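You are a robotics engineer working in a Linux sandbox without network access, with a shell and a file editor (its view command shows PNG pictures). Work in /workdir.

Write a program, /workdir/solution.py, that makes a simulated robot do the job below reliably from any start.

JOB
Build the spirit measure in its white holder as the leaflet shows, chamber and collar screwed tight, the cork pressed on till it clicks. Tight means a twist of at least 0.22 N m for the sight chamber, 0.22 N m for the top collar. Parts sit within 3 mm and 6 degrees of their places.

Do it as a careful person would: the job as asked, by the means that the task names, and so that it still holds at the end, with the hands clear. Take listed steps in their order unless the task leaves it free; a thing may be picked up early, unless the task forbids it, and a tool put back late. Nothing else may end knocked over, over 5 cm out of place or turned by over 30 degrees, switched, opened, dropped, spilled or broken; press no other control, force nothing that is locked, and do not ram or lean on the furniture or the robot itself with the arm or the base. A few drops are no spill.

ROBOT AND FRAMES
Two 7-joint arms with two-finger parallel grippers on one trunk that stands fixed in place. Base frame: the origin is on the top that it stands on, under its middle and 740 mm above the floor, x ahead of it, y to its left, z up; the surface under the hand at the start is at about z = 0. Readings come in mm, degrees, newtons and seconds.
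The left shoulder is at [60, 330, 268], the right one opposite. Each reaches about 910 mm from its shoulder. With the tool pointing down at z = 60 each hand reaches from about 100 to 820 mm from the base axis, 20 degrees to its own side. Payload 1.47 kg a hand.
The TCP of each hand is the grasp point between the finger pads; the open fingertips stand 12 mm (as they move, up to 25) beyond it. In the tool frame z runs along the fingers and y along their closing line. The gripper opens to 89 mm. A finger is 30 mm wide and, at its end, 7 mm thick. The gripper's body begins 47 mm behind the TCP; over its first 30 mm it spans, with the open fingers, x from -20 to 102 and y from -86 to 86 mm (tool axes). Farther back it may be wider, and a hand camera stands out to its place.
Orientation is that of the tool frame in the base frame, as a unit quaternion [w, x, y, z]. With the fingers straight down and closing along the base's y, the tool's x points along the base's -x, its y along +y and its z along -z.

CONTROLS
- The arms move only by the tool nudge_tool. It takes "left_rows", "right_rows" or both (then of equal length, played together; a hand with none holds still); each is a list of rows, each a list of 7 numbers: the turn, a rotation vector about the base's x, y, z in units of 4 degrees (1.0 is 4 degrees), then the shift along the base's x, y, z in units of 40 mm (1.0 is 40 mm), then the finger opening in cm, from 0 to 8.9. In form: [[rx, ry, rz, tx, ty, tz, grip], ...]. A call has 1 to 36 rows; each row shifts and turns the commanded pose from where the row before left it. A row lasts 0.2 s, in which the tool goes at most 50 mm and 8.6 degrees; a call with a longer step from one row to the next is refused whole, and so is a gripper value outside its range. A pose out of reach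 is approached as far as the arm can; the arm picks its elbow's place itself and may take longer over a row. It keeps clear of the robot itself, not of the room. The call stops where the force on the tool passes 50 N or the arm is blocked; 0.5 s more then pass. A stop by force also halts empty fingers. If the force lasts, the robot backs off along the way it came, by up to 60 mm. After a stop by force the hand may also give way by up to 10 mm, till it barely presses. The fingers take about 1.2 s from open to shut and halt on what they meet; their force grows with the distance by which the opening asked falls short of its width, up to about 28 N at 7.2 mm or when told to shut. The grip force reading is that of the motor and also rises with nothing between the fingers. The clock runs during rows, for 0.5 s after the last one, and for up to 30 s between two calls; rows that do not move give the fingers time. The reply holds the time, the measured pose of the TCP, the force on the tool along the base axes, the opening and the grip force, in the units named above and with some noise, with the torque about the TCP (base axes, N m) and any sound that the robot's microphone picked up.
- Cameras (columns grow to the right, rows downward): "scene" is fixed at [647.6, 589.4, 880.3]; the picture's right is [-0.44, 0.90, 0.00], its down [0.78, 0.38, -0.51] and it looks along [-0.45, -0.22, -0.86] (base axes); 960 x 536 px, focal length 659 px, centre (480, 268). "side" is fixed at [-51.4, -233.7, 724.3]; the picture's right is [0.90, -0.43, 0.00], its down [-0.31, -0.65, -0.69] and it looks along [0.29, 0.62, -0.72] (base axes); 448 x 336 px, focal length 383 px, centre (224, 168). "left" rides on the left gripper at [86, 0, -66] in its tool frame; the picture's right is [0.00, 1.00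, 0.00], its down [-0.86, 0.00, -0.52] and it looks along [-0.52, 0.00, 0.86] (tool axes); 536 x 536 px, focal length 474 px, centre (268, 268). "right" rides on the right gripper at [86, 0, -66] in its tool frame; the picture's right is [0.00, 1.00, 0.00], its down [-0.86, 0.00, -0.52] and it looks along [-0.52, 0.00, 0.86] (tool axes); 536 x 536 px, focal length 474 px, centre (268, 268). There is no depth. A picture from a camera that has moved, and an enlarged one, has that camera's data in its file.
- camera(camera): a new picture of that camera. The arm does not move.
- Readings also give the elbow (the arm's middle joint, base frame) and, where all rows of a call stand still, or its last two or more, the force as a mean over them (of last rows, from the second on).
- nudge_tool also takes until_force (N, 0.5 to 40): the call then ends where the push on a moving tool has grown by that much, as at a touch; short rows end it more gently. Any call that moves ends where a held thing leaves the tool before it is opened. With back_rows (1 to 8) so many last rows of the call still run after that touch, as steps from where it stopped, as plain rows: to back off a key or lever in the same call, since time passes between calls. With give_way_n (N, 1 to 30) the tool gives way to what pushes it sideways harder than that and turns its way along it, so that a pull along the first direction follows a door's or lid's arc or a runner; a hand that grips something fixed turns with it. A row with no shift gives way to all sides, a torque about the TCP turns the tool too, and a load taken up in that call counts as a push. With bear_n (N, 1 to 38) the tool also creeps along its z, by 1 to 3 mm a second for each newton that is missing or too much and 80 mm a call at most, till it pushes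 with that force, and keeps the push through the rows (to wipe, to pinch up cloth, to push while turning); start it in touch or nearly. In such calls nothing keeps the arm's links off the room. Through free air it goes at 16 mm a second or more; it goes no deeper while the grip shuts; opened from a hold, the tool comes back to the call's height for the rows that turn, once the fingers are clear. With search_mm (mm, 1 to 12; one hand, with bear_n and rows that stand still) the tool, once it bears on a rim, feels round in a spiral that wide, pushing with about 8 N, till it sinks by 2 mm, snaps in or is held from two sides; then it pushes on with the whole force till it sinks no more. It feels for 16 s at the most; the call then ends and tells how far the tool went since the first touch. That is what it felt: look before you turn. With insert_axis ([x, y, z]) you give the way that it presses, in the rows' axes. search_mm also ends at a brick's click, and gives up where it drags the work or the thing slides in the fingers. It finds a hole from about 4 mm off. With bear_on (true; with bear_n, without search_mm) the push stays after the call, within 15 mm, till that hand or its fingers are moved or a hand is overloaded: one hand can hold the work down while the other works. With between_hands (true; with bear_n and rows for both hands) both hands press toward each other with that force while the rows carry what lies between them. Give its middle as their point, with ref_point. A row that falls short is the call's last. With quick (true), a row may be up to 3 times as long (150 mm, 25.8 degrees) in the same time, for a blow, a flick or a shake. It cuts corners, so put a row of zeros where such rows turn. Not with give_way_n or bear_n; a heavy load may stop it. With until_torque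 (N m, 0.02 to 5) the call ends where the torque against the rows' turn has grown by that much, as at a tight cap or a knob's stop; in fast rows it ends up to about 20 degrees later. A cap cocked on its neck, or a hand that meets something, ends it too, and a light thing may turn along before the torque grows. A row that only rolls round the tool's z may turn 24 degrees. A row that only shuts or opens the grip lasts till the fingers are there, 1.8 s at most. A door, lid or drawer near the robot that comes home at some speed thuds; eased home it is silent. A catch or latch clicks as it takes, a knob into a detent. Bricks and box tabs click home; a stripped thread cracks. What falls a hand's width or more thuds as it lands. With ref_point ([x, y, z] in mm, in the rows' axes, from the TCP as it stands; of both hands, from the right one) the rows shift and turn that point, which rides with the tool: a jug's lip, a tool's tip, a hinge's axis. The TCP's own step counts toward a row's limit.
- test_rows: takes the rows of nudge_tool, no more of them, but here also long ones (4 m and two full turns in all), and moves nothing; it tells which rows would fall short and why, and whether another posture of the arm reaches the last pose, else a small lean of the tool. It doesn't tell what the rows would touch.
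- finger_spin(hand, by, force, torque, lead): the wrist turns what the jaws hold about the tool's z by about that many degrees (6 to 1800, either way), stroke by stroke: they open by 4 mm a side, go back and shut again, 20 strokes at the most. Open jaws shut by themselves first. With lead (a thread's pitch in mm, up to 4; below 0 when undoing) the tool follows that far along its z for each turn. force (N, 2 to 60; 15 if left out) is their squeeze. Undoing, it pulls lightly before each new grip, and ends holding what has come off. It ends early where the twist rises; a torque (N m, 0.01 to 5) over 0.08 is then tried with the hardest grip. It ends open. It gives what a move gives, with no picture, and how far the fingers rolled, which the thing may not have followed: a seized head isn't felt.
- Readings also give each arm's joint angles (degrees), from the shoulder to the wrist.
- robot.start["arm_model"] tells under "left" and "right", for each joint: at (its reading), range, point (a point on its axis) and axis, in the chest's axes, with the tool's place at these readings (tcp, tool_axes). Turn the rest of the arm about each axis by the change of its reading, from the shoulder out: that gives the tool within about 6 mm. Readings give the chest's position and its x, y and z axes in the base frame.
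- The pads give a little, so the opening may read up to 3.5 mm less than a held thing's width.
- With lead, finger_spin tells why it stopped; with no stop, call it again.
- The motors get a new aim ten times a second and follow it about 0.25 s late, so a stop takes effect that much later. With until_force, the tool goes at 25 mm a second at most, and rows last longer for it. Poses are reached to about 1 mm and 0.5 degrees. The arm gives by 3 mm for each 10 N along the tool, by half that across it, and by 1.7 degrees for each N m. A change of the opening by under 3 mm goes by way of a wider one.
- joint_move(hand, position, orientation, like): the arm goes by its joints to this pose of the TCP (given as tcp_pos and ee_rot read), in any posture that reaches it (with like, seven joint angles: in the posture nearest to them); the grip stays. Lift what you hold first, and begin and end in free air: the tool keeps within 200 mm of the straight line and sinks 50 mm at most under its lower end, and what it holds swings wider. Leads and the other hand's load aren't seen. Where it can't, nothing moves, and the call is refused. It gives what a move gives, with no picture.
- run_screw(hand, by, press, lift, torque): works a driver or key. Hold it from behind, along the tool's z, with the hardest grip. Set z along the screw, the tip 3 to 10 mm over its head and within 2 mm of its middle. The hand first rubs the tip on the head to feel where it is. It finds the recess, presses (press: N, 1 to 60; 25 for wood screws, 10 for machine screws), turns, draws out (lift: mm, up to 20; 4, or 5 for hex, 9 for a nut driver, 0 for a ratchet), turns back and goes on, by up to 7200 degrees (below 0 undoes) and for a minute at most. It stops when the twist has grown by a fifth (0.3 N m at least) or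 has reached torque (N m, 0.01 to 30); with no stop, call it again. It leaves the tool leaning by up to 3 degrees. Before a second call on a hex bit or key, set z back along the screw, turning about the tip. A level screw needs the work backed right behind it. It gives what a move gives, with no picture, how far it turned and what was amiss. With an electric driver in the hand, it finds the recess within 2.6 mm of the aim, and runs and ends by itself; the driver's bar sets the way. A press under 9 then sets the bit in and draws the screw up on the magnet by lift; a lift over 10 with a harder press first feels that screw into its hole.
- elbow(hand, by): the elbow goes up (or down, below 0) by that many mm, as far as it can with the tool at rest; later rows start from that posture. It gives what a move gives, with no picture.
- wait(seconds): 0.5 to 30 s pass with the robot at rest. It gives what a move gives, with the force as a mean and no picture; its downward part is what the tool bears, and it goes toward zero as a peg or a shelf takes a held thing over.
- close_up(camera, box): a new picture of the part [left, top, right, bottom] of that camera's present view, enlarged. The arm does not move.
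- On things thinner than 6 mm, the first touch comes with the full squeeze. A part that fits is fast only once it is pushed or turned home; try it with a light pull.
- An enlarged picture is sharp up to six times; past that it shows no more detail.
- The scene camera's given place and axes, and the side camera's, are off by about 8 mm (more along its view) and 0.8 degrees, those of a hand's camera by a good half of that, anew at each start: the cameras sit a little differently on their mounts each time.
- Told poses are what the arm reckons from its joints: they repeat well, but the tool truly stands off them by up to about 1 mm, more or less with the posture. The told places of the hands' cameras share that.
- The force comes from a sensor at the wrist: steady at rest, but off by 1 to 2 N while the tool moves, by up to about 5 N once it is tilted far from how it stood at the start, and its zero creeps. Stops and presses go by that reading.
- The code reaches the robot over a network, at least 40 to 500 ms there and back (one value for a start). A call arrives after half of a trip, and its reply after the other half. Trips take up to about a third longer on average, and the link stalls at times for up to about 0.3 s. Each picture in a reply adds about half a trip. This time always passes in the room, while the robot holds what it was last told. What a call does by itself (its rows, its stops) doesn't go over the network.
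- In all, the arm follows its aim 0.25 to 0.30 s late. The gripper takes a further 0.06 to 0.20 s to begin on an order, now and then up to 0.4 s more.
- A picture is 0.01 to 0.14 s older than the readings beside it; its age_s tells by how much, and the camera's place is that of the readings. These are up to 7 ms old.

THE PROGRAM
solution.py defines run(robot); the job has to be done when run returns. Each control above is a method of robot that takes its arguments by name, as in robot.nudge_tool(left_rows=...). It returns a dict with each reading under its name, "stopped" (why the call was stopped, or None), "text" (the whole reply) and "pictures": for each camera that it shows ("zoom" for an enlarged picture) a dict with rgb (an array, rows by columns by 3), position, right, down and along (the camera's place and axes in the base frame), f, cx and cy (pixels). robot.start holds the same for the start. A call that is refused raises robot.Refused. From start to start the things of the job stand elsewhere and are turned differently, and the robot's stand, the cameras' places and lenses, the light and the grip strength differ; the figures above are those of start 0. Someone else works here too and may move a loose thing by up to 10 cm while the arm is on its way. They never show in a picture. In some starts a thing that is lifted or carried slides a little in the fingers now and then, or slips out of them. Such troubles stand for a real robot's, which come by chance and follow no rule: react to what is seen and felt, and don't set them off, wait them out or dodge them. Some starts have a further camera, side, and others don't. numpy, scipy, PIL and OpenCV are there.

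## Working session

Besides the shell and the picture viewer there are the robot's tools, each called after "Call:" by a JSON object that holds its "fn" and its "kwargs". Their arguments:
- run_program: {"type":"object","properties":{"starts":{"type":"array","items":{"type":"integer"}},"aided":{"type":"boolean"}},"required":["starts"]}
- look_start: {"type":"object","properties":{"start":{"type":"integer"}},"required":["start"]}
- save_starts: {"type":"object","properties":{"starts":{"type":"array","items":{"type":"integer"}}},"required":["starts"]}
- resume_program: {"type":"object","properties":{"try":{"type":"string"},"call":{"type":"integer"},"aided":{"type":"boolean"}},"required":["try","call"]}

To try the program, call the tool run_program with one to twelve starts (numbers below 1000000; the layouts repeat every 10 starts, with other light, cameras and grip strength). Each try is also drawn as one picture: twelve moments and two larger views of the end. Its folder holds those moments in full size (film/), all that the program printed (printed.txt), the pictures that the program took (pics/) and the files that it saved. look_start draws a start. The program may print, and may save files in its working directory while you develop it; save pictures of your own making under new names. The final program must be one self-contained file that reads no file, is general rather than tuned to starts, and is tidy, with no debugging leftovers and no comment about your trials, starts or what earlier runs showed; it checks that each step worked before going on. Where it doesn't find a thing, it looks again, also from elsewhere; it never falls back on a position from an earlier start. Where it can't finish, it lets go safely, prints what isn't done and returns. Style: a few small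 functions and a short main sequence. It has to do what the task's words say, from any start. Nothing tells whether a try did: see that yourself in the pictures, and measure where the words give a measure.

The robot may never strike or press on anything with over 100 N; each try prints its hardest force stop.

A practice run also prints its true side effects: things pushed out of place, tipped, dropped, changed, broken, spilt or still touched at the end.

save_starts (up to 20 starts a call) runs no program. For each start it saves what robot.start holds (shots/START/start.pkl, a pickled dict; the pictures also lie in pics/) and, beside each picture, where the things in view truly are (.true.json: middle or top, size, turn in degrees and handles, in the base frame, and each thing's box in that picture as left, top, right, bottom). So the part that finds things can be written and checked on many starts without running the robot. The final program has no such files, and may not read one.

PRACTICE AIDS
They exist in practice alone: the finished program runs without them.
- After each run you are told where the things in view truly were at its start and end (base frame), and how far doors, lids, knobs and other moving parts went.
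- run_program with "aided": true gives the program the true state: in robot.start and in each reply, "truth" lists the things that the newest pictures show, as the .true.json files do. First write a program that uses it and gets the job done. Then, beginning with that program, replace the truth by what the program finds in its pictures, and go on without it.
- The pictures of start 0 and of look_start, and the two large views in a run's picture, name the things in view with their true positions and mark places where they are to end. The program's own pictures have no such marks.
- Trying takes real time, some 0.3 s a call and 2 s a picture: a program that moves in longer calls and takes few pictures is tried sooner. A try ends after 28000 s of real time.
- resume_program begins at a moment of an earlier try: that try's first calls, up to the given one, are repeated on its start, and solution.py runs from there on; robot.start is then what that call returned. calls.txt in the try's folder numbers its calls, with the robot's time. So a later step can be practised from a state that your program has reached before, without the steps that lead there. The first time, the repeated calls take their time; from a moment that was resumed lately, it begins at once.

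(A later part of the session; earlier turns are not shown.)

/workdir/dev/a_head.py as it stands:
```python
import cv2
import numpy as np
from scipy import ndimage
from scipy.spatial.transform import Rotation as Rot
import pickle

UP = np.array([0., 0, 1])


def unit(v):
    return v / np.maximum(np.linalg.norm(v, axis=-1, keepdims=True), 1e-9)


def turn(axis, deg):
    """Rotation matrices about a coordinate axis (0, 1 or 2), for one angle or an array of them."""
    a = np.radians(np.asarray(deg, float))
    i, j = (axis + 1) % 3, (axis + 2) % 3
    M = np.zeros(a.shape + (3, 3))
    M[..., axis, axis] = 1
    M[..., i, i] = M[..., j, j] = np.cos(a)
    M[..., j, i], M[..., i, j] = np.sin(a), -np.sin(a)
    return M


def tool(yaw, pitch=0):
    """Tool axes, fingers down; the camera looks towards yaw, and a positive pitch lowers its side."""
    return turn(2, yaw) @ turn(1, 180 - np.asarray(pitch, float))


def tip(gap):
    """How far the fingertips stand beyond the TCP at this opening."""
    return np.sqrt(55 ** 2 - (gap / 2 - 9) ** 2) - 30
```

```bash
cd /workdir; cat src/a_head.py src/b_shapes.py src/c_arm.py src/d_room.py
```

```text
"""Builds the spirit measure in its holder with the left arm and its hand camera. Lengths in mm, angles in degrees."""
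from contextlib import suppress
from dataclasses import dataclass, field
from itertools import product

import cv2
import numpy as np
from scipy import ndimage
from scipy.spatial import cKDTree
from scipy.spatial.transform import Rotation as Rot

UP = np.array([0., 0, 1])
PLATE, STUB = 6, 18  # how high a thing rests on the holder's plate or the mat, and a seal on the drying board
MAST = 85  # the radius of the robot's mast at its foot
TIGHT = .3  # N m
SURE, LIKELY = .5, .37  # shares of a thing's edges that a picture has to show
norm = np.linalg.norm


class Trouble(Exception):
    """A step did not go as it should."""


class NoWay(Trouble):
    """The arm cannot get to a pose."""


def unit(v):
    return v / np.maximum(norm(v, axis=-1, keepdims=True), 1e-9)


def turn(axis, deg):
    """Rotation matrices about a coordinate axis (0, 1 or 2), for one angle or an array of them."""
    a = np.radians(np.asarray(deg, float))
    i, j = (axis + 1) % 3, (axis + 2) % 3
    M = np.zeros(a.shape + (3, 3))
    M[..., axis, axis] = 1
    M[..., i, i] = M[..., j, j] = np.cos(a)
    M[..., j, i], M[..., i, j] = np.sin(a), -np.sin(a)
    return M


def spin(vector):
    return Rot.from_rotvec(vector, degrees=True).as_matrix()


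def heading(v):
    return np.degrees(np.arctan2(v[1], v[0]))


def lean(R):
    """The angle between a frame's z and the vertical."""
    return np.degrees(np.arccos(np.clip(R[..., 2, 2], -1, 1)))


def grid(*axes):
    return np.stack(np.meshgrid(*axes, indexing='ij'), -1).reshape(-1, len(axes)).astype(float)


def short(have, want):
    """A cost that grows from 0 to 1 as a margin shrinks from what is wanted to nothing."""
    return np.maximum(0, 1 - have / want) ** 2


# ---------------------------------------------------------------- the things of the job

class Shape:
    """A solid made of an outline of (radius, height) turned about z, and of boxes between two corners.

    Bands are painted circles, and rolls are turns about z in which it looks much the same.
    """

    def __init__(self, outline=(), boxes=(), bands=(), clear=False, rolls=(0,)):
        self.outline, self.boxes = np.reshape(outline, (-1, 2)), np.sort(np.reshape(boxes, (-1, 2, 3)), 1)
        self.circles, self.clear, self.rolls = np.vstack([self.outline, np.reshape(bands, (-1, 2))]), clear, rolls
        self.section = np.zeros((300, 100), np.uint8)
        if len(outline):
            cv2.fillPoly(self.section, [np.round((self.outline + [0, 2]) * 4).astype(np.int32)], 1)
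            self.section = cv2.erode(self.section, np.ones((3, 3)))
        self.rims = Shape.edges(self, np.array([300., 0, 0]), 2)[0]
        P = grid(*(np.arange(a + .6, b, 2.1) for a, b in zip(self.rims.min(0), self.rims.max(0))))
        self.cloud = np.random.default_rng(0).permutation(P[Shape.inside(self, P)])
        self.middle, self.height = self.cloud.mean(0) * UP, self.rims[:, 2].max()
        self.size = 2 * norm(self.rims - self.middle, axis=1).max()

    def inside(self, P):
        r, z = np.minimum(np.hypot(P[..., 0], P[..., 1]) * 4 + .5, 99), np.clip(P[..., 2] * 4 + 8.5, 0, 299)
        hit = self.section[z.astype(int), r.astype(int)] > 0
        for low, high in self.boxes:
            hit |= np.all((P > low + .2) & (P < high - .2), -1)
        return hit

    def edges(self, eye, pace):
        """Points on the rims, creases and side contours as seen from eye, and the edges' directions there."""
        P, T, lines = [], [], []
        for r, z in self.circles[self.circles[:, 0] > 0]:
            ring = turn(2, np.linspace(0, 360, int(6.3 * r / pace) + 3, endpoint=False))
            P.append(r * ring[..., 0] + z * UP)
            T.append(ring[..., 1])
        for (r, z), (r2, z2) in zip(self.outline[:-1], self.outline[1:]):
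            if z2 - z > 2.5 and r > 0:
                aside = np.degrees(np.arccos(np.clip((r + (r2 - r) / (z2 - z) * (eye[2] - z)) / norm(eye[:2]), -1, 1)))
                lines += [(r * u + z * UP, r2 * u + z2 * UP) for u in turn(2, heading(eye) + aside * np.array([1, -1]))[..., 0]]
        for box, axis, i, j in product(self.boxes, range(3), (0, 1), (0, 1)):
            lines += [[box[np.roll([k, i, j], axis), [0, 1, 2]] for k in (0, 1)]] * (2 if len(self.outline) else 1)
        for a, b in lines:
            n = int(norm(b - a) / pace) + 1
            P.append(a + (np.arange(n)[:, None] + .5) / n * (b - a))
            T.append(np.tile(unit(b - a), (n, 1)))
        return np.vstack(P), np.vstack(T)


class Coil(Shape):
    """A spring of round wire with flat end turns."""

    def __init__(self, radius, wire, turns, height):
        self.radius, self.wire = radius, wire
        self.turns, self.rise = (0, .6, turns - .6, turns), (wire, wire, height - wire, height - wire)
        super().__init__([(radius - wire, 0), (radius + wire, 0), (radius + wire, height), (radius - wire, height)], rolls=range(0, 360, 60))

    def inside(self, P):
        t = np.arctan2(P[..., 1:2], P[..., :1]) / (2 * np.pi) + np.arange(self.turns[-1] + 1)
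        above = np.abs(P[..., 2:] - np.interp(t, self.turns, self.rise, -9, -9)).min(-1)
        return np.hypot(norm(P[..., :2], axis=-1) - self.radius, above) < self.wire - .1

    def edges(self, eye, pace):
        """The wire's contours, set closer on the end turns, which alone tell one turn from the next."""
        step, last = pace / (6.3 * self.radius), self.turns[-1] - 1
        t = np.r_[0:1:step / 2, 1:last:step * 1.5, last:last + 1:step / 2]
        P = self.radius * turn(2, 360 * t)[..., 0] + np.interp(t, self.turns, self.rise)[:, None] * UP
        T = unit(np.gradient(P, axis=0))
        side = self.wire * unit(np.cross(T, eye - P))
        return np.vstack([P + side, P - side]), np.vstack([T, T])


@dataclass
class Hold:
    """A way to grip a part: across this width, between two heights on it, and so far aside of its axis."""

    width: float
    low: float
    high: float
    squeeze: float = 8
    aside: float = 0

    @property
    def opening(self):
        return self.width + (5.5 if self.aside else 15)


@dataclass(eq=False)
class Thing:
    """A shape with its foot at p and the axes R, and what the job needs to know of it."""

    name: str
    shape: Shape
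    tint: tuple = ()  # mean lightness, redness and greenness against the table's, and the spread of the lightness
    rests: tuple = ()  # the tilts and rolls in which it can lie, besides upright
    holds: tuple = (Hold(0, 0, 0),)
    seat: float = 0  # the height of its foot when built in
    base: 'Thing' = None  # what it goes onto or into
    fixing: str = ''
    p: np.ndarray = None
    R: np.ndarray = field(default_factory=lambda: np.eye(3))
    squash: np.ndarray = field(default_factory=lambda: np.ones(3))

    def __post_init__(self):
        self.hold, self.loose = self.holds[0], self.fixing in ('thread', 'click')

    def world(self, P):
        return P * self.squash @ self.R.T + self.p

    def local(self, P):
        return (P - self.p) @ self.R / self.squash

    @property
    def middle(self):
        return self.world(self.shape.middle)

    @property
    def floor(self):
        return self.world(self.shape.rims)[:, 2].min()

    @property
    def top(self):
        return self.world(self.shape.rims)[:, 2].max()


def washer(outer, inner, height, bevel):
    return Shape([(inner + bevel, 0), (outer - .4, 0), (outer, .4), (outer, height - .4), (outer - .4, height),
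                  (inner + bevel, height), (inner, height - bevel), (inner, bevel)])


def make_holder():
    half = [[(5.1, 13, 6), (29.8, 33.8, 18.9)], [(-29.8, 13, 6), (-5.1, 33.8, 18.9)],
            [(13.1, 5.1, 6), (29.8, 13, 18.9)], [(-11.5, 49.5, 0), (11.5, 71.7, 3.2)]]
    whole = [[(-39.5, -49.5, 0), (39.5, 49.5, 6)], [(-29.8, -13, 6), (-13.1, 13, 18.9)]]
    return Thing('holder', Shape(boxes=np.vstack([whole, half, np.multiply(half, [1, -1, 1])]), rolls=(0, 180)), (.15, .13, 0, .15))


def make_parts(holder):
    """The parts in the leaflet's order."""
    shape = Shape([(0, 0), (11, 0), (12, 1), (12, 14), (10.8, 14), (10.8, 27), (19, 30), (19, 40), (14.4, 40), (14.4, 58.4),
                   (12.8, 60), (9.8, 60), (8.6, 58.8), (8.6, 45), (0, 45)],
                  [[(-3.2, -38.8, 0), (3.2, 38.8, 7.2)], [(0, -3.2, 0), (31.8, 3.2, 7.2)]], rolls=(0, 90, 180, 270))
    body = Thing('valve body', shape, (-.2, .09, -.02, .28), [(76, 180), (103, 40), (103, -40)], [Hold(28.8, 40, 60)], 6, holder)
    spring = Thing('spring', Coil(6.5, 1, 6.85, 26), (-.41, .07, -.01, .27), [(90, 0)], [Hold(15, 15, 26, 4)], 52, body)
    shape = Shape([(0, 0), (3, 0), (4, 1.2), (4, 20), (9, 20), (9, 31.2), (2.9, 33), (2.9, 48.5), (1.8, 50), (0, 50)])
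    plunger = Thing('plunger', shape, (-.02, .16, 0, .15), [(90, 0)], [Hold(18, 20, 31, 4)], 58, spring)
    shape = Shape([(15.1, 0), (19.1, 0), (19.1, 50), (14.4, 50), (14.4, 66.4), (12.8, 68), (10.5, 68), (10.5, 46), (15.1, 46)],
                  bands=[(19.2, 2), (19.2, 3.6), (19.2, 45), (19.2, 46.6)], clear=True)
    chamber = Thing('sight chamber', shape, (-.19, .07, .01, .15), [(90, 0), (180, 0)], [Hold(38.2, 28, 50)], 52, body, 'thread')
    shape, holds = washer(19.6, 15.05, 6, .8), [Hold(39.2, -7.3, 6, 1.4), Hold(4.5, -1, 6, 4.5, 17.3)]
    lower_seal = Thing('lower seal', shape, (-.56, 1, -.31, .14), [(20, 0)], holds, 46, body, 'rubber')
    upper_seal = Thing('upper seal', shape, lower_seal.tint, lower_seal.rests, holds, 102, chamber, 'rubber')
    shape = Shape([(15.5, 0), (20, 0), (20, 19), (19, 20), (7, 20), (7, 52), (5.5, 54), (0, 54), (0, 16), (15.5, 16)])
    collar = Thing('top collar', shape, (-.82, .1, -.01, .2), [(90, 0), (112, 0)], [Hold(40, 1.5, 19)], 108, chamber, 'thread')
    ring = Thing('size ring', washer(22, 7.6, 11, 1), (-.28, -.6, .03, .18), [(20, 0)], [Hold(44, 0, 11, 6)], 128, collar)
    shape = Shape([(7.5, 0), (13, 0), (10.85, 26), (7.5, 26)])
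    cork = Thing('cork', shape, (-.47, .44, .02, .31), [(95, 0), (180, 0)], [Hold(25.3, 1.5, 26)], 139.4, collar, 'click')
    return [body, spring, plunger, lower_seal, chamber, upper_seal, collar, ring, cork]


# ---------------------------------------------------------------- the arm

def tool(yaw, pitch=0):
    """Tool axes, fingers down; the camera looks towards yaw, and a positive pitch lowers its side."""
    return turn(2, yaw) @ turn(1, 180 - np.asarray(pitch, float))


def tip(gap):
    """How far the fingertips stand beyond the TCP at this opening."""
    return np.sqrt(55 ** 2 - (gap / 2 - 9) ** 2) - 30


def retreat(R):
    """The way out of a grasp: up, and back along a leaning tool."""
    return unit(UP - R[:, 2])


def gripper(gap):
    """Spheres (x, y, z, radius) in the tool frame that cover the gripper at this opening."""
    y, z = gap / 2, tip(gap)
    half = [(x, y + 3.5, z - d, 3.5) for x in (-11.5, -4, 4, 11.5) for d in (3.5, 11, 20, 34)]
    half += [(0, y + 6, z - 15, 7.5), (0, y + 6, z - 28, 7.5), (0, y + 11, z - 46, 13), (0, 42 + .39 * gap, -46 - .25 * gap, 13),
             (0, 24, -75, 30), (0, 15, -110, 37), (-42, 6, -90, 17), (-42, 6, -112, 17)]
    middle = [(87, 0, -80, 20), (55, 0, -105, 12), (0, 0, -150, 45), (0, 0, -200, 45), (0, 0, -247, 48)]
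    return np.vstack([half, np.multiply(half, [1, -1, 1, 1]), middle])


class Arm:
    """Kinematics of one arm, from the model that the robot gives."""

    def __init__(self, start, side):
        model = start['arm_model'][side]
        self.range = np.array(model['range'])
        R, t, points, axes = np.eye(3), np.array(start['chest position'], float), [], []
        for p, a, at in zip(np.array(model['point']), unit(np.array(model['axis'])), model['at']):
            points.append(R @ p + t)
            axes.append(R @ a)
            R, t = R @ spin(-a * at), t + R @ (p - spin(-a * at) @ p)
        self.shoulder, self.upper, self.fore = points[1], points[3] - points[1], points[5] - points[3]
        self.hand, self.axes = R @ model['tcp'] + t - points[5], np.round(R @ np.array(model['tool_axes']).T)
        self.sign = np.round(np.sum(axes, axis=1))

    def frames(self, q):
        """Shoulder axis, elbow, wrist, TCP and tool axes for joint angles q."""
        Rs = [np.eye(3)]
        for i in range(7):
            Rs.append(Rs[-1] @ turn(2 - i % 2, q[..., i] * self.sign[i]))
        elbow = self.shoulder + Rs[3] @ self.upper
        wrist = elbow + Rs[4] @ self.fore
        return Rs[1][..., 1], elbow, wrist, wrist + Rs[6] @ self.hand, Rs[7] @ self.axes

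    def postures(self, p, R):
        """Joint angles that give this tool pose with the elbow up and the wrist unflipped, for each step of the last joint."""
        def slant(v):
            return np.degrees(np.arctan2(v[..., 0], v[..., 2]))
        q7, found = np.arange(-171., 172, 2), []
        R6 = R @ self.axes.T @ turn(2, -q7)
        d = p - R6 @ self.hand - self.shoulder
        a, b, span, d = norm(self.upper), norm(self.fore), norm(d, axis=1), unit(d)
        with np.errstate(invalid='ignore', divide='ignore'):
            q4 = np.degrees(np.arccos((span ** 2 - a * a - b * b) / (2 * a * b))) + slant(self.upper) - slant(self.fore)
            bend = q4 - slant(self.upper + turn(1, q4) @ self.fore)
            along = np.sum(d * R6[..., 1], 1, keepdims=True)
            across = unit(R6[..., 1] - along * d)
            c = -along / np.tan(np.radians(bend))[:, None] / np.sqrt(1 - along ** 2)
            for side, k in product((1, -1), (1, -1)):
                e = c * across + side * np.sqrt(1 - c * c) * np.cross(d, across)
                R4 = np.stack([e, np.cross(d, e), d], -1) @ turn(1, bend)
                S, W = R4 @ turn(1, -q4), R4.transpose(0, 2, 1) @ R6
                q123 = np.degrees([np.arctan2(k * S[:, 1, 2], k * S[:, 0, 2]), k * np.arccos(S[:, 2, 2]),
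                                   np.arctan2(k * S[:, 2, 1], -k * S[:, 2, 0])])
                q56 = np.degrees([np.arctan2(-W[:, 0, 1], W[:, 1, 1]), np.arctan2(-W[:, 2, 0], W[:, 2, 2])])
                found.append(np.vstack([q123, q4, q56, q7]).T * self.sign)
            q = np.vstack(found)
            return q[np.all((q > self.range[:, 0]) & (q < self.range[:, 1]), 1) & np.all(np.abs(q[:, [1, 2, 4]]) < [72, 60, 85], 1)]

    def own_gap(self, q):
        """Room to spare between the hand and the arm's own column and shoulder."""
        side, _, wrist, p, R = self.frames(q)
        spots = np.array([[0, 0, 0], [0, 55, -60], [0, -55, -60], [86, 0, -66], [0, 0, -110], [0, 0, -170], [0, 0, -247]])
        P = np.concatenate([p[:, None] + spots @ R.transpose(0, 2, 1), wrist[:, None]], 1) - self.shoulder
        column = norm(P * [1, 1, 0] + np.maximum(P, 0) * UP, axis=2)
        bulge = norm(P + 80 * side[:, None], axis=2) + 10
        return (np.minimum(column, bulge) - [84, 80, 80, 90, 120, 120, 125, 140]).min(1)

    def strain(self, q):
        """How awkward postures are: near a joint's end or the arm's own body, or with the elbow low or far aside."""
        room = np.minimum(q - self.range[:, 0], self.range[:, 1] - q)
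        return (4 * short(room, np.array([25, 25, 25, 15, 20, 20, 25])).sum(1) + 4 * short(self.own_gap(q), 30)
                + short(self.frames(q)[1][:, 2] - 420, 100) + (q[:, [2, 4]] ** 2).sum(1) / 70 ** 2)

    def effort(self, p, R):
        """The strain of the easiest posture for a tool pose."""
        return self.strain(self.postures(p, R)).min(initial=30)


# ---------------------------------------------------------------- the room

CELLS = grid(np.arange(-200, 760, 2), np.arange(-400, 1000, 2), [0]).reshape(480, 700, 3)


def cell(P):
    """Where the places P lie in a chart of the table."""
    return tuple(np.clip(np.round((P[..., k] - CELLS[0, 0, k]) / 2), 0, CELLS.shape[k] - 1).astype(int) for k in (0, 1))


def distance_to(chart):
    return 2 * ndimage.distance_transform_edt(~chart) if chart.any() else np.full(chart.shape, 999.)


def footprint(thing, margin):
    chart = np.zeros(CELLS.shape[:2], bool)
    chart[cell(thing.world(thing.shape.cloud))] = True
    return ndimage.binary_fill_holes(distance_to(chart) <= margin)


class Room:
    """What the arms must keep clear of: the known things, the robot's mast, and whatever is not seen to be flat.

    The unknown is taken to rise like a steep hill from its edge, up to the leaflet's height.
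    """

    def __init__(self, things):
        self.things, self.bare = things, np.zeros(CELLS.shape[:2], bool)
        self.chart(self.bare)

    def known(self, *but):
        return [thing for thing in self.things if thing not in but and thing.p is not None]

    def chart(self, flat):
        for thing in self.known():
            flat = flat | footprint(thing, 10 + 3 * np.clip(thing.floor, 0, 8))
        self.inland = distance_to(flat) - distance_to(~flat)

    def gap(self, P, *but):
        """About how far the points P are from anything but the table and the things named."""
        z = P[..., 2]
        gap = np.maximum((z - 1.4 * self.inland[cell(P)]) / 1.72, z - 275)
        gap = np.minimum(gap, np.maximum(norm(P[..., :2], axis=-1) - np.where(z < 130, MAST, 35), z - 900))
        clouds = [thing.world(thing.shape.cloud) for thing in self.known(*but)]
        if clouds:
            tree = cKDTree(np.vstack(clouds), balanced_tree=False)
            gap = np.minimum(gap, tree.query(P, eps=.1, distance_upper_bound=110)[0] - 1.5)
        return gap
```

```bash
cd /workdir; cat src/e_hand.py src/f_eye.py
```

```text
class Hand:
    """One arm's moves. While the hand holds a part, that part's pose follows the tool."""

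    def __init__(self, robot, side, room):
        self.robot, self.side, self.room, self.arm = robot, side, room, Arm(robot.start, side)
        self.held, self.grip, self.heard, self.whim = None, 89., '', 0
        self.note(robot.start)
        self.aim = self.p, self.R

    def stands(self, p, R):
        if self.held:
            self.held.p, self.held.R = p + R @ self.R.T @ (self.held.p - self.p), R @ self.R.T @ self.held.R
        self.p, self.R = p, R

    def note(self, reply):
        def reading(name):
            return np.array(reply[f'{self.side}_{name}'], float)
        self.stands(reading('tcp_pos'), Rot.from_quat(np.roll(reading('ee_rot'), -1)).as_matrix())
        self.q, self.gap = reading('joint angles'), float(reading('finger_gap'))
        self.heard += str(reply.get('heard') or '')
        return reply

    def call(self, control, **args):
        try:
            return self.note(getattr(self.robot, control)(**args))
        except self.robot.Refused as why:
            raise NoWay(f'the arm would not go: {why}')

    def rows(self, p, R, pace):
        shift, roll = p - self.aim[0], Rot.from_matrix(R @ self.aim[1].T).as_rotvec(degrees=True)
        n = int(np.clip(np.ceil(max(norm(shift) / pace, norm(roll) / 6)), 1, 36))
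        return {self.side + '_rows': [[*(roll / n / 4).tolist(), *(shift / n / 40).tolist(), self.grip / 10]] * n}

    def glide(self, p, R=None, pace=25., **options):
        """Moves in a straight line by pace mm a row; tells whether it got there without a stop."""
        R = self.aim[1] if R is None else R
        reply = self.call('nudge_tool', **self.rows(p, R, pace), **options)
        arrived = not reply['stopped'] and norm(self.p - p) < 4
        self.aim = (p, R) if arrived else (self.p, self.R)
        return arrived

    def verdict(self, p, R):
        """What the robot says of a straight move to this pose."""
        return self.robot.test_rows(**self.rows(p, R, 25))['text']

    def jaws(self, opening):
        if opening != self.grip:
            self.grip = float(np.clip(opening, 0, 89))
            self.glide(self.aim[0])

    def spare(self, q):
        """The least distance from the room of the forearm, the gripper and what it holds, for each posture."""
        _, elbow, wrist, p, R = self.arm.frames(q)
        S = gripper(self.gap)
        if self.held:
            rims = self.held.shape.rims
            S = np.vstack([S, np.pad((self.held.world(rims[::len(rims) // 60 + 1]) - self.p) @ self.R, ((0, 0), (0, 1)))])
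        links = np.stack([wrist, (2 * wrist + elbow) / 3, (wrist + 2 * elbow) / 3, elbow], 1)
        P = np.concatenate([p[:, None] + S[:, :3] @ R.transpose(0, 2, 1), links], 1)
        gaps = np.minimum(self.room.gap(P, self.held), P[..., 2] - 65) - np.r_[S[:, 3], 70, 55, 60, 70]
        return np.minimum(gaps.min(1), self.arm.own_gap(q) + 25)

    def raised(self, q, by):
        p, R = self.arm.frames(q)[3:]
        high = self.arm.postures(p + by * retreat(R), R)
        high = high[np.abs(high - q).max(1) < 60]
        return high[np.argmin(self.arm.strain(high) + np.abs(high - q).sum(1) / 30)] if by and len(high) else q

    def route(self, goal):
        """Postures to pass on the way to goal: no higher than the room demands, and over the open middle if need be."""
        middle = np.r_[np.clip((self.q[0] + goal[0]) / 2, -50, 25), -15, 0, 110, 0, 85, (self.q[6] + goal[6]) / 2]
        for detour, (a, b) in product(([], [middle]), sorted(product((0, 40, 90, 150, 230), repeat=2), key=sum)):
            stops = [self.raised(self.q, a), *detour, self.raised(goal, b)]
            if all(self.spare(np.linspace(*leg, 40)).min() > 14 for leg in zip(stops, stops[1:])):
                return stops[not a:] + [goal] * (b > 0)
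        raise NoWay('no clear way for the arm')

    def travel(self, goal, p, R):
        """Goes by the joints to the tool pose p, R in the posture goal."""
        for stop in self.route(goal):
            legs = int(np.max(np.abs(stop - self.q) / [50, 40, 50, 40, 50, 50, 120])) + 1
            for q in np.linspace(self.q, stop, legs + 1)[1:]:
                pose = (p, R) if np.allclose(q, goal) else self.arm.frames(q)[3:]
                reply = self.call('joint_move', hand=self.side, position=pose[0].tolist(), like=q.tolist(),
                                  orientation=np.roll(Rot.from_matrix(pose[1]).as_quat(), 1).tolist())
                self.aim = (self.p, self.R) if reply['stopped'] else pose
                if reply['stopped']:
                    raise Trouble(f"the arm was stopped: {reply['stopped']}")

    def clearance(self, poses, *but):
        """The gripper's least distance from the room in each tool pose; only the fingertips may come near the table."""
        S = gripper(self.gap)
        P = np.array([p + S[:, :3] @ R.T for p, R in poses])
        return (np.minimum(self.room.gap(P, *but), P[..., 2] + 10 * (S[:, 3] < 8)) - S[:, 3]).min(1)

    def rank(self, poses, costs, rise, target):
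        """Sorts tool poses, to be entered from rise mm away, by cost, room and ease; gives (index, posture to enter from)."""
        way_in = [(p + k * rise * retreat(R), R) for p, R in poses for k in (0, .12, .3, .6, 1)]
        room, ranked = self.clearance(way_in, target).reshape(-1, 5).min(1), []
        for i in np.flatnonzero((room > 1) & np.isfinite(costs)):
            p, R = poses[i]
            low, high = self.arm.postures(p, R), self.arm.postures(p + rise * retreat(R), R)
            low, high = (q[self.arm.own_gap(q) > 0] for q in (low, high))
            if len(low) and len(high):
                cost = (self.arm.strain(low) + np.abs(high[:, None] - low).sum(2) / 80).min(1)
                cost += self.arm.strain(high) + np.abs(high - self.q).sum(1) / 400 + costs[i] + 8 * short(room[i], 14)
                ranked.append((cost.min(), i, high[cost.argmin()]))
        return [entry[1:] for entry in sorted(ranked, key=lambda entry: entry[0])]

    def go(self, poses, costs=0, rise=0., target=None):
        """Travels to rise mm above the best of these tool poses that the arm can enter; gives its index.

        The hand's whim varies the choice, so that a step that has failed is not repeated just as it was.
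        """
        costs, near = costs + np.random.default_rng(self.whim).random(len(poses)) * min(self.whim, 3), False
        for i, q in self.rank(poses, costs, rise, target)[:25]:
            p, R = poses[i]
            if near and 'no clear posture' in self.verdict(p, R):
                continue
            try:
                self.travel(q, p + rise * retreat(R), R)
            except NoWay:
                continue
            near = True
            if not rise or 'short' not in self.verdict(p, R):
                return i
        raise NoWay('the arm cannot get there')


# ---------------------------------------------------------------- the hand camera

CAMERA_AT, CAMERA_AXES = np.array([86.3, 0, -66.3]), turn(1, -31.06) @ turn(2, 90)  # in the tool frame
TINTS = np.array([[1 / 3, 1 / 3, 1 / 3], [1, 0, -1], [-.5, 1, -.5]], np.float32).T  # lightness, redness, greenness


def sample(image, U):
    """Reads an image at the pixels U (rows by columns by 2)."""
    return cv2.remap(image, U.astype(np.float32), None, cv2.INTER_LINEAR, borderMode=cv2.BORDER_REPLICATE)


def unhidden(P, eye, solids):
    """Which points can be seen from eye past these solids."""
    rays = P[:, None] + unit(eye - P)[:, None] * np.r_[.5:8:.5, 8:100:1.5][:, None]
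    seen = np.ones(len(P), bool)
    for solid in solids:
        near = seen & (norm(np.cross(solid.middle - P, unit(eye - P)), axis=1) < solid.shape.size / 2)
        if not solid.shape.clear:
            seen[near] = ~solid.shape.inside(solid.local(rays[near])).any(1)
    return seen


class View:
    """A picture of the hand camera. Its mount is that camera's shift and turn from the told place."""

    def __init__(self, picture, hand, mount):
        self.rgb, self.f, self.centre = picture['rgb'], picture['f'], np.array([picture['cx'], picture['cy']]) - .5
        self.at, self.axes, self.mount = hand.p + hand.R @ CAMERA_AT, hand.R @ CAMERA_AXES, mount
        y, z = hand.gap / 2, tip(hand.gap)
        finger = [[(-15, y, z - 39), (15, y + 7.5, z)], [(-9, y + 3, z - 62), (9, y + 16, z - 12)]]
        self.fingers = [Thing('finger', Shape(boxes=np.multiply(finger, [1, k, 1])), R=hand.R, p=hand.p) for k in (1, -1)]
        self.shades = cv2.GaussianBlur(np.log(self.rgb.astype(np.float32) + 25), (0, 0), 1.1)
        self.slopes = [cv2.Sobel(self.shades, -1, *order, scale=1 / 8) for order in ((1, 0), (0, 1))]

    @property
    def eye(self):
        return self.at + self.axes @ self.mount[:3]

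    def project(self, P, change=np.zeros(6)):
        v = ((P - self.at) @ self.axes - self.mount[:3] - change[:3]) @ spin(self.mount[3:] + change[3:])
        return v[..., :2] / np.maximum(v[..., 2:], 1) * self.f + self.centre

    def shows(self, U):
        return np.all((U > 2) & (U < np.array(self.rgb.shape[1::-1]) - 3), -1)

    def outline(self, things, others, pace):
        """The edge points of things that should show here, and the edges' normals in the picture."""
        edges = [thing.shape.edges(thing.local(self.eye), pace) for thing in things]
        P = np.vstack([thing.world(points) for thing, (points, _) in zip(things, edges)])
        T = np.vstack([tangents @ thing.R.T for thing, (_, tangents) in zip(things, edges)])
        U = self.project(P)
        along = self.project(P + T) - U
        keep = self.shows(U) & (norm(along, axis=1) > .3 * np.median(norm(along, axis=1)))
        keep[keep] = unhidden(P[keep], self.eye, [*things, *others, *self.fingers])
        return P[keep], unit(along[keep])[:, ::-1] * [1, -1]

    def redness(self, thing, others):
        """How much redder than blue the picture is where a thing should show."""
        P = thing.world(thing.shape.cloud)
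        P = P[unhidden(P, self.eye, [*others, *self.fingers])]
        return np.mean(sample(self.shades, self.project(P)[None]) @ TINTS[:, 1]) if len(P) else 0

    def crossings(self, U, N, reach):
        """Offsets and strengths of the clearest picture edges met along the normals N within reach pixels of U."""
        steps = np.arange(-reach, reach + .1, .5)
        gx, gy = (sample(slope, U[:, None] + steps[:, None] * N[:, None]) for slope in self.slopes)
        nx, ny = N.T[..., None, None]
        e = np.maximum(((gx * nx + gy * ny) ** 2 - 2 * (gy * nx - gx * ny) ** 2).sum(2), 0) + 1e-9
        peaks = (e == ndimage.maximum_filter1d(e, 5)) * e / (e + .012 ** 2) * np.sqrt(e / ndimage.maximum_filter1d(e, 17))
        best = np.argsort(-peaks, 1)[:, :7]
        return steps[best], np.take_along_axis(peaks, best, 1)


def settle(J, offsets, strengths, spread, now, tries):
    """The change of parameters that lays most model points on picture edges, and how well each point then lies."""
    prior = 1 / np.maximum(spread, 1e-4) ** 2
    steps = np.random.default_rng(0).normal(size=(tries, len(spread))) * spread * (np.arange(tries) > 0)[:, None]
    for blur in np.geomspace(max(np.abs(offsets).max() / 6, 2.5), 1.3, 14):
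        pull = strengths * np.exp(-.5 * ((offsets - (steps @ J.T)[..., None]) / blur) ** 2)
        weight = 1 / (pull.sum(2) + .15) / 9
        H = (J.T * (pull.sum(2) * weight)[:, None]) @ J + np.diag(prior)
        steps = np.linalg.solve(H, (((pull * offsets).sum(2) * weight) @ J - prior * now)[..., None])[..., 0]
    lie = pull.max(2)
    best = np.argmax(lie.mean(1) - .004 * ((steps + now) ** 2 * prior).sum(1))
    return steps[best], lie[best]


def fit(things, views, spread, others=(), axes=np.eye(3), loose=np.zeros(6)):
    """Shifts and turns things as one till their edges lie on those in the views; gives the share that was matched.

    spread says how far they may be off along and about the given axes, loose the same of the camera's mount.
    Of several views each may also drift a little, as the arm stands off its told pose.
    """
    def moved(P, x):
        return (P - pivot) @ (axes @ spin(x[3:6]) @ axes.T).T + pivot + axes @ x[:3]
    spread = np.r_[spread, loose, np.full(2 * len(views), .35 * (len(views) > 1))]
    total, lie = np.zeros(len(spread)), [0]
    for reach, tries in ((50, 40), (14, 1), (6, 1)):
        pivot, rows = things[0].world((things[0].hold.low + things[0].hold.high) / 2 * UP), []
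        for view, which in zip(views, np.eye(len(views))):
            P, N = view.outline(things, others, max(.7, max(thing.shape.size for thing in things) / 60))
            if len(P) > 20:
                U, drift = view.project(P), np.kron(which, N) * view.f / norm(pivot - view.eye)
                J = np.c_[np.transpose([np.sum((view.project(moved(P, x), x[6:]) - U) * N, 1) * 100 for x in np.eye(12) / 100]), drift]
                U = U + N * (drift @ total[12:, None])
                rows.append((J, *view.crossings(U, N, min(reach, 6 + int(2.5 * norm(J * spread, axis=1).max())))))
        if not rows:
            return 0.
        x, lie = settle(*map(np.vstack, zip(*rows)), spread, total, tries)
        total += x
        views[0].mount += x[6:12]
        for thing in things:
            thing.p, thing.R = moved(thing.p, x), axes @ spin(x[3:6]) @ axes.T @ thing.R
    return float(np.mean(lie))


class Eye:
    """Takes the hand camera's pictures."""

    def __init__(self, hand):
        self.hand, self.mount, self.seen, self.offsets = hand, np.zeros(6), {}, []
        self.lens = hand.robot.start['pictures'][hand.side]

    def view(self, picture):
        """Takes in a picture, and the tool's pose from its place, which stands off the arm's readings by a constant."""
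        R = Rot.from_matrix(np.transpose([picture['right'], picture['down'], picture['along']]) @ CAMERA_AXES.T).as_matrix()
        p = picture['position'] - R @ CAMERA_AT
        self.offsets.append(p - self.hand.p)
        self.hand.stands(p - np.median(self.offsets, 0), R)
        return View(picture, self.hand, self.mount)

    def wide(self):
        return self.view(self.hand.robot.camera(camera=self.hand.side)['pictures'][self.hand.side])

    def close(self, P, size):
        """A picture enlarged on what lies within size mm around P."""
        v = (P - self.hand.p - self.hand.R @ CAMERA_AT) @ self.hand.R @ CAMERA_AXES - self.mount[:3]
        half = np.clip(self.lens['f'] * size / 2 / v[2], 45, self.lens['cx'])
        middle = np.clip(self.lens['cx'] + self.lens['f'] * v[:2] / v[2], half, 2 * self.lens['cx'] - half)
        reply = self.hand.robot.close_up(camera=self.hand.side, box=np.r_[middle - half, middle + half].astype(int).tolist())
        return self.view(reply['pictures']['zoom'])

    def blocked(self, thing, poses):
        """A cost for each tool pose that grows as the camera's line to a thing comes near something else."""
        lines = thing.middle + np.linspace(.25, 1, 16)[:, None, None] * np.reshape([p + R @ CAMERA_AT - thing.middle for p, R in poses], (-1, 3))
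        return 6 * short(np.maximum(self.hand.room.gap(lines, thing).min(0), 0), 15)

    def facing(self, P, R, distance):
        """The tool pose with axes R that has P straight ahead of the camera."""
        return P - R @ (CAMERA_AT + distance * CAMERA_AXES[:, 2]), R
```

```bash
cd /workdir; cat src/g_find.py src/h_look.py
```

```text
# ---------------------------------------------------------------- finding things on the table

STATIONS = (220, 125), (250, 78), (440, 52), (250, 26), (440, 17), (440, -18), (250, -26), (440, -53), (330, -72), (200, -105)


class Overview:
    """A wide view from above, sorted into bare table, colours against the table's, edges by direction, and changes."""

    def __init__(self, view, earlier, table):
        self.view, self.tint = view, view.shades @ TINTS - table
        shades, near = view.shades - np.median(view.shades - earlier, (0, 1)), np.ones((5, 5))
        self.changed = np.maximum(shades - cv2.dilate(earlier, near), cv2.erode(earlier, near) - shades).max(2) > .06
        smooth, (gx, gy) = cv2.GaussianBlur(self.tint, (0, 0), 1.2), view.slopes
        alike = (norm(smooth[..., 1:], axis=2) < .04) & ((gx ** 2 + gy ** 2).mean(2) < .016 ** 2)
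        self.tint[..., 0] -= np.median(smooth[alike, 0]) if alike.sum() > 20000 else 0
        patches = ndimage.label(alike & (np.abs(self.tint[..., 0] + .12) < .48))[0]
        self.bare = (np.bincount(patches.ravel()) > 6000)[patches] & (patches > 0)
        self.open = np.ones(alike.shape, np.uint8)
        for finger in view.fingers:
            cv2.fillConvexPoly(self.open, cv2.convexHull(view.project(finger.world(finger.shape.rims)).astype(np.int32)), 0)
        self.open = cv2.erode(self.open, np.ones((15, 15)), borderValue=0) > 0
        ridges = []
        for nx, ny, _ in turn(2, np.arange(0, 180, 15))[..., 1].astype(np.float32):
            e = np.maximum(((gx * nx + gy * ny) ** 2 - 2 * (gy * nx - gx * ny) ** 2).sum(2), 0) + 1e-9
            ridges.append(cv2.GaussianBlur(e / (e + .03 ** 2) * np.sqrt(e / cv2.dilate(e, np.ones((5, 5)))), (0, 0), 1))
        self.ridges = np.int8((ridges - cv2.GaussianBlur(np.mean(ridges, 0), (0, 0), 4)) * self.open * 100)

    def erase(self, thing):
        """Takes a known thing's edges, and all of it that stands above a plate's height, out of the search."""
        solid, shown = thing.world(thing.shape.cloud), np.zeros(self.open.shape, np.uint8)
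        shown.flat[self.pixels(np.vstack([self.view.outline([thing], (), 1)[0], solid[solid[:, 2] > PLATE + 1]]))] = 1
        shown = cv2.dilate(shown, np.ones((5, 5))) > 0
        self.ridges[:, shown], self.changed[shown] = 0, False

    def pixels(self, spots, P=np.zeros((1, 3))):
        """Flat indices of the pixels that show the points P about each of the spots."""
        view, side = self.view, len(self.open)
        axes = view.axes @ spin(view.mount[3:])
        x, y, z = np.float32((spots - view.eye) @ axes).T[..., None] + np.float32(P @ axes).T[:, None]
        column, row = (np.clip(k * (view.f / z) + side / 2, 0, side - 1).astype(np.int32) for k in (x, y))
        return row * side + column


class Survey:
    """Charts of the table made from several overviews, and a search for things in them."""

    def __init__(self, pairs, base):
        near = CELLS[np.abs(norm(CELLS - base * [1, 1, 0] - [20, 0, 0], axis=2) - 110) < 20]
        shades = [sample(view.shades, view.project(near)[None])[0, view.shows(view.project(near))] for view, _ in pairs]
        self.views, self.known = [Overview(*pair, np.median(np.vstack(shades) @ TINTS, 0)) for pair in pairs], []
        self.chart()

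    def learn(self, *things):
        self.known += things
        for view, thing in product(self.views, things):
            view.erase(thing)

    def chart(self):
        self.bare, mat, wood = np.zeros((3, *CELLS.shape[:2]), bool)
        for view in self.views:
            at = view.pixels(CELLS.reshape(-1, 3)).reshape(mat.shape)
            seen, (light, red, green) = view.open.take(at), view.tint.reshape(-1, 3).T.take(at, 1)
            self.bare |= seen & view.bare.take(at)
            mat |= seen & (green > .25) & (red < .2)
            wood |= seen & (red > .4) & (light > -.35)
        self.mat, self.wood = (ndimage.binary_opening(ndimage.binary_closing(k, iterations=5), iterations=14) for k in (mat, wood))

    def showing(self, spots, P):
        """Each view, the spots that it shows, and its pixels of the points P about them."""
        for view in self.views:
            seen = view.open.take(view.pixels(spots, P.mean(0)[None]))[:, 0]
            yield view, seen, view.pixels(spots[seen], P)

    def colours(self, spots, P):
        """Mean lightness, redness and greenness at the points P about each spot, and the spread of the lightness."""
        total, count = np.zeros((len(spots), 4)), np.full((len(spots), 1), .001)
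        for view, seen, at in self.showing(spots, P):
            tint = view.tint.reshape(-1, 3).take(at, 0)
            total[seen] += np.c_[tint.mean(1), tint[..., 0].std(1)]
            count[seen] += 1
        return total / count

    def off_colour(self, thing, spots, P):
        allowed = [.16, .04, .02, .06] + np.array([0, .15, .08, 0]) * abs(thing.tint[1]) + np.array([0, 0, 0, .2]) * thing.tint[3]
        return norm((self.colours(spots, P) - thing.tint) / allowed, axis=1)

    def edginess(self, spots, P, T):
        total, count = np.zeros(len(spots)), np.full(len(spots), .4)
        for view, seen, at in self.showing(spots, P):
            way = np.round(heading((T @ view.view.axes).T) / 15).astype(np.int32) % 12
            total[seen] += view.ridges.take(at + way * view.open.size).mean(1) / 100
            count[seen] += 1
        return total / count

    def change(self, spots, P):
        """The share of the points P about each spot that look otherwise than in an earlier survey."""
        total, count = np.zeros(len(spots)), np.full(len(spots), .001)
        for view, seen, at in self.showing(spots, P):
            total[seen] += view.changed.take(at).mean(1)
            count[seen] += 1
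        return total / count

    def search(self, thing):
        """The places where a thing seems to be, best first, each with its likeliest poses there."""
        shape, level, raised, found = thing.shape, self.bare | self.mat | self.wood, self.mat, []
        spots = ~self.bare & (norm(CELLS, axis=2) > MAST)
        for other in self.known:
            level |= footprint(other, 6)
            if other.base:
                spots &= ~footprint(other, 4)
            else:
                raised = raised | footprint(other, 2)
        spots = (CELLS + PLATE * raised[..., None] * UP)[spots & (distance_to(level) < shape.size / 2)]
        around = level[cell(spots[:, None] + (shape.size / 2 + 8) * turn(2, np.arange(0, 360, 15))[..., 0])].mean(1)
        _, _, P, T, bulk, _ = next(attitudes(thing))
        around += 1.5 * self.change(spots, bulk)
        rough = self.edginess(spots, P, T) + .2 * around - .01 * self.off_colour(thing, spots, bulk) ** 2
        rough -= self.bare[cell(spots[:, None] + bulk / 2)].mean(1)
        keep = np.argsort(-rough)[:2000]
        spots, around = spots[keep], around[keep]
        for tilt, R, P, T, bulk, foot in attitudes(thing):
            score = self.edginess(spots, P, T) + .2 * around - .3 * self.bare[cell(spots[:, None] + bulk)].mean(1)
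            score -= .01 * self.off_colour(thing, spots, bulk) ** 2 + .03 * (tilt > 0)
            for _ in range(4):
                spot = spots[score.argmax()]
                found.append((score.max(), spot, spot + foot, R))
                score[norm(spots - spot, axis=1) < 20] = -9
        return gather(found)


def attitudes(thing):
    """For each way that a thing can rest: its edges, their directions, its bulk and its foot, about the spot under its middle."""
    shape, round_ = thing.shape, not len(thing.shape.boxes)
    for tilt, roll in [(0, 0), *thing.rests]:
        for height in (STUB, 0) if thing.fixing == 'rubber' and not tilt else (0,):
            model = Thing('', shape, R=turn(1, tilt) @ turn(2, roll), p=np.zeros(3))
            model.p = UP * (height - model.floor) - model.middle * [1, 1, 0]
            eye = np.array([1., 0, 480])
            P, T = Shape.edges(shape, model.local(eye), 1)
            P, T = model.world(P), T @ model.R.T
            keep = np.random.default_rng(0).permutation(np.flatnonzero(np.abs(T[:, 2]) < .7))[:600]
            keep = keep[unhidden(P[keep], eye, [model])][:int(shape.size / 2) + 45]
            ways = 1 if round_ and tilt % 180 == 0 else max(24, int(shape.size / 2))
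            for Q in turn(2, np.linspace(0, 360, ways, endpoint=False)):
                yield tilt, Q @ model.R, P[keep] @ Q.T, T[keep] @ Q.T, model.world(shape.cloud[:40]) @ Q.T, Q @ model.p


def gather(found):
    """Groups scored poses by place, and keeps at each place a few whose axes point different ways."""
    places = []
    for score, spot, p, R in sorted(found, key=lambda entry: -entry[0]):
        poses = next((poses for at, _, poses in places if norm(at - spot) < 20), None)
        if poses is None:
            places.append((spot, score, [(p, R)]))
        elif len(poses) < 4 and all(R[:, 2] @ other[:, 2] < .95 for _, other in poses):
            poses.append((p, R))
    return places


def overviews(eye, offset):
    """Wide views from stations on two arcs about the arm's base, each with what was last seen from there."""
    pairs = []
    for radius, bearing in STATIONS:
        spot = eye.hand.arm.shoulder * [1, 1, 0] + turn(2, bearing + offset)[:, 0] * (radius + 3 * offset)
        poses, earlier = eye.seen.get((bearing, offset)) or ([eye.facing(spot, tool(yaw, -28), 480) for yaw in range(0, 360, 30)], None)
        with suppress(NoWay):
            pose, view = poses[eye.hand.go(poses)], eye.wide()
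            eye.seen[bearing, offset] = [pose], view.shades
            pairs.append((view, view.shades if earlier is None else earlier))
    if len(pairs) < 3:
        raise Trouble('the table cannot be looked over')
    return pairs


def look_round(eye, thing, distances, size=0):
    """Close views of a thing, each from another side, and from farther off where there is no room."""
    views, ways = [], grid(range(0, 360, 30), (0, -20, 20), (0, 70, 160))
    costs = np.abs(ways[:, 1]) / 12 + ways[:, 2] / 14
    for distance in distances:
        poses = [eye.facing(thing.middle, tool(yaw, pitch), distance + farther) for yaw, pitch, farther in ways]
        chosen = eye.hand.go(poses, costs + eye.blocked(thing, poses))
        views.append(eye.close(thing.middle, max(size, thing.shape.size + 22)))
        costs = costs + 40 * short(np.abs((ways[:, 0] - ways[chosen, 0] + 180) % 360 - 180), 100)
    return views


def best_fit(thing, poses, views, others, spread, **options):
    """Fits a thing from each pose and look-alike roll, and leaves it where most edges speak for it; gives the match."""
    for share in (1, .5):
        tried = []
        for (p, R), roll in product(poses, thing.shape.rolls):
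            thing.p, thing.R = p, R @ turn(2, roll)
            match = fit([thing], views, np.multiply(spread, share), others, thing.R, **options)
            shown = sum(len(view.outline([thing], others, 1)[0]) for view in views)
            tried.append((max(match - LIKELY, 0) * shown * (thing.floor > -8) + match, match, thing.p, thing.R))
        _, match, thing.p, thing.R = max(tried, key=lambda entry: entry[0])
        poses = [(thing.p, thing.R)]
    return match


def freedom(part, shift, rise, tilt):
    """A spread for fitting a part along its own axes."""
    return [shift, shift, rise, tilt, tilt, 30 if isinstance(part.shape, Coil) else 4 * (len(part.shape.boxes) > 0)]


def upright(part):
    """The least turn that stands a part upright."""
    return Rot.align_vectors([UP], [part.R[:, 2]])[0].as_matrix()


def rest(part):
    """Takes a part that is nearly upright, or nearly on the table, the holder's plate or a stub, to be so."""
    if lean(part.R) < 3:
        part.R = upright(part) @ part.R
    levels = np.array([0, PLATE, STUB]) - part.floor
    part.p = part.p + UP * levels[np.abs(levels) < 2.5].sum()


def inspect(eye, part, poses, others):
    """Looks at a part from two sides, where it is thought to be in one of these poses; gives the match."""
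    part.p, part.R = poses[0]
    match = best_fit(part, poses, look_round(eye, part, (210, 210)), others, freedom(part, 3, 3, 5))
    rest(part)
    return match


def find_holder(eye, holder, survey):
    """Finds the holder, and on it how the camera truly sits on the hand."""
    for _, _, poses in survey.search(holder)[:3]:
        holder.p, holder.R = poses[0]
        views = look_round(eye, holder, (210, 260, 210, 260)) + [overview.view for overview in survey.views]
        if best_fit(holder, poses, views, [], [3, 3, 0, 0, 0, 3], loose=[3, 3, 5, .4, .4, .4]) > LIKELY:
            return survey.chart()
        eye.mount[:], holder.p = 0, None
    raise Trouble('the holder was not found')


def find_part(eye, part, survey, trusted):
    """Finds a part where it last was or where the survey suggests, unless it is trusted and the survey shows it unmoved."""
    places, found = [poses for _, _, poses in survey.search(part)[:6]], [(SURE - .04, None, part.R)]
    if part.p is not None:
        if trusted and any(norm(p - part.p) < 4 and R[:, 2] @ part.R[:, 2] > .9 for poses in places[:2] for p, R in poses):
            return
        places.insert(0, [(part.p, part.R)])
    for poses in places:
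        with suppress(NoWay):
            found.append((inspect(eye, part, poses, survey.known), part.p, part.R))
        if found[-1][0] > SURE:
            break
    _, part.p, part.R = max(found, key=lambda entry: entry[0])
```

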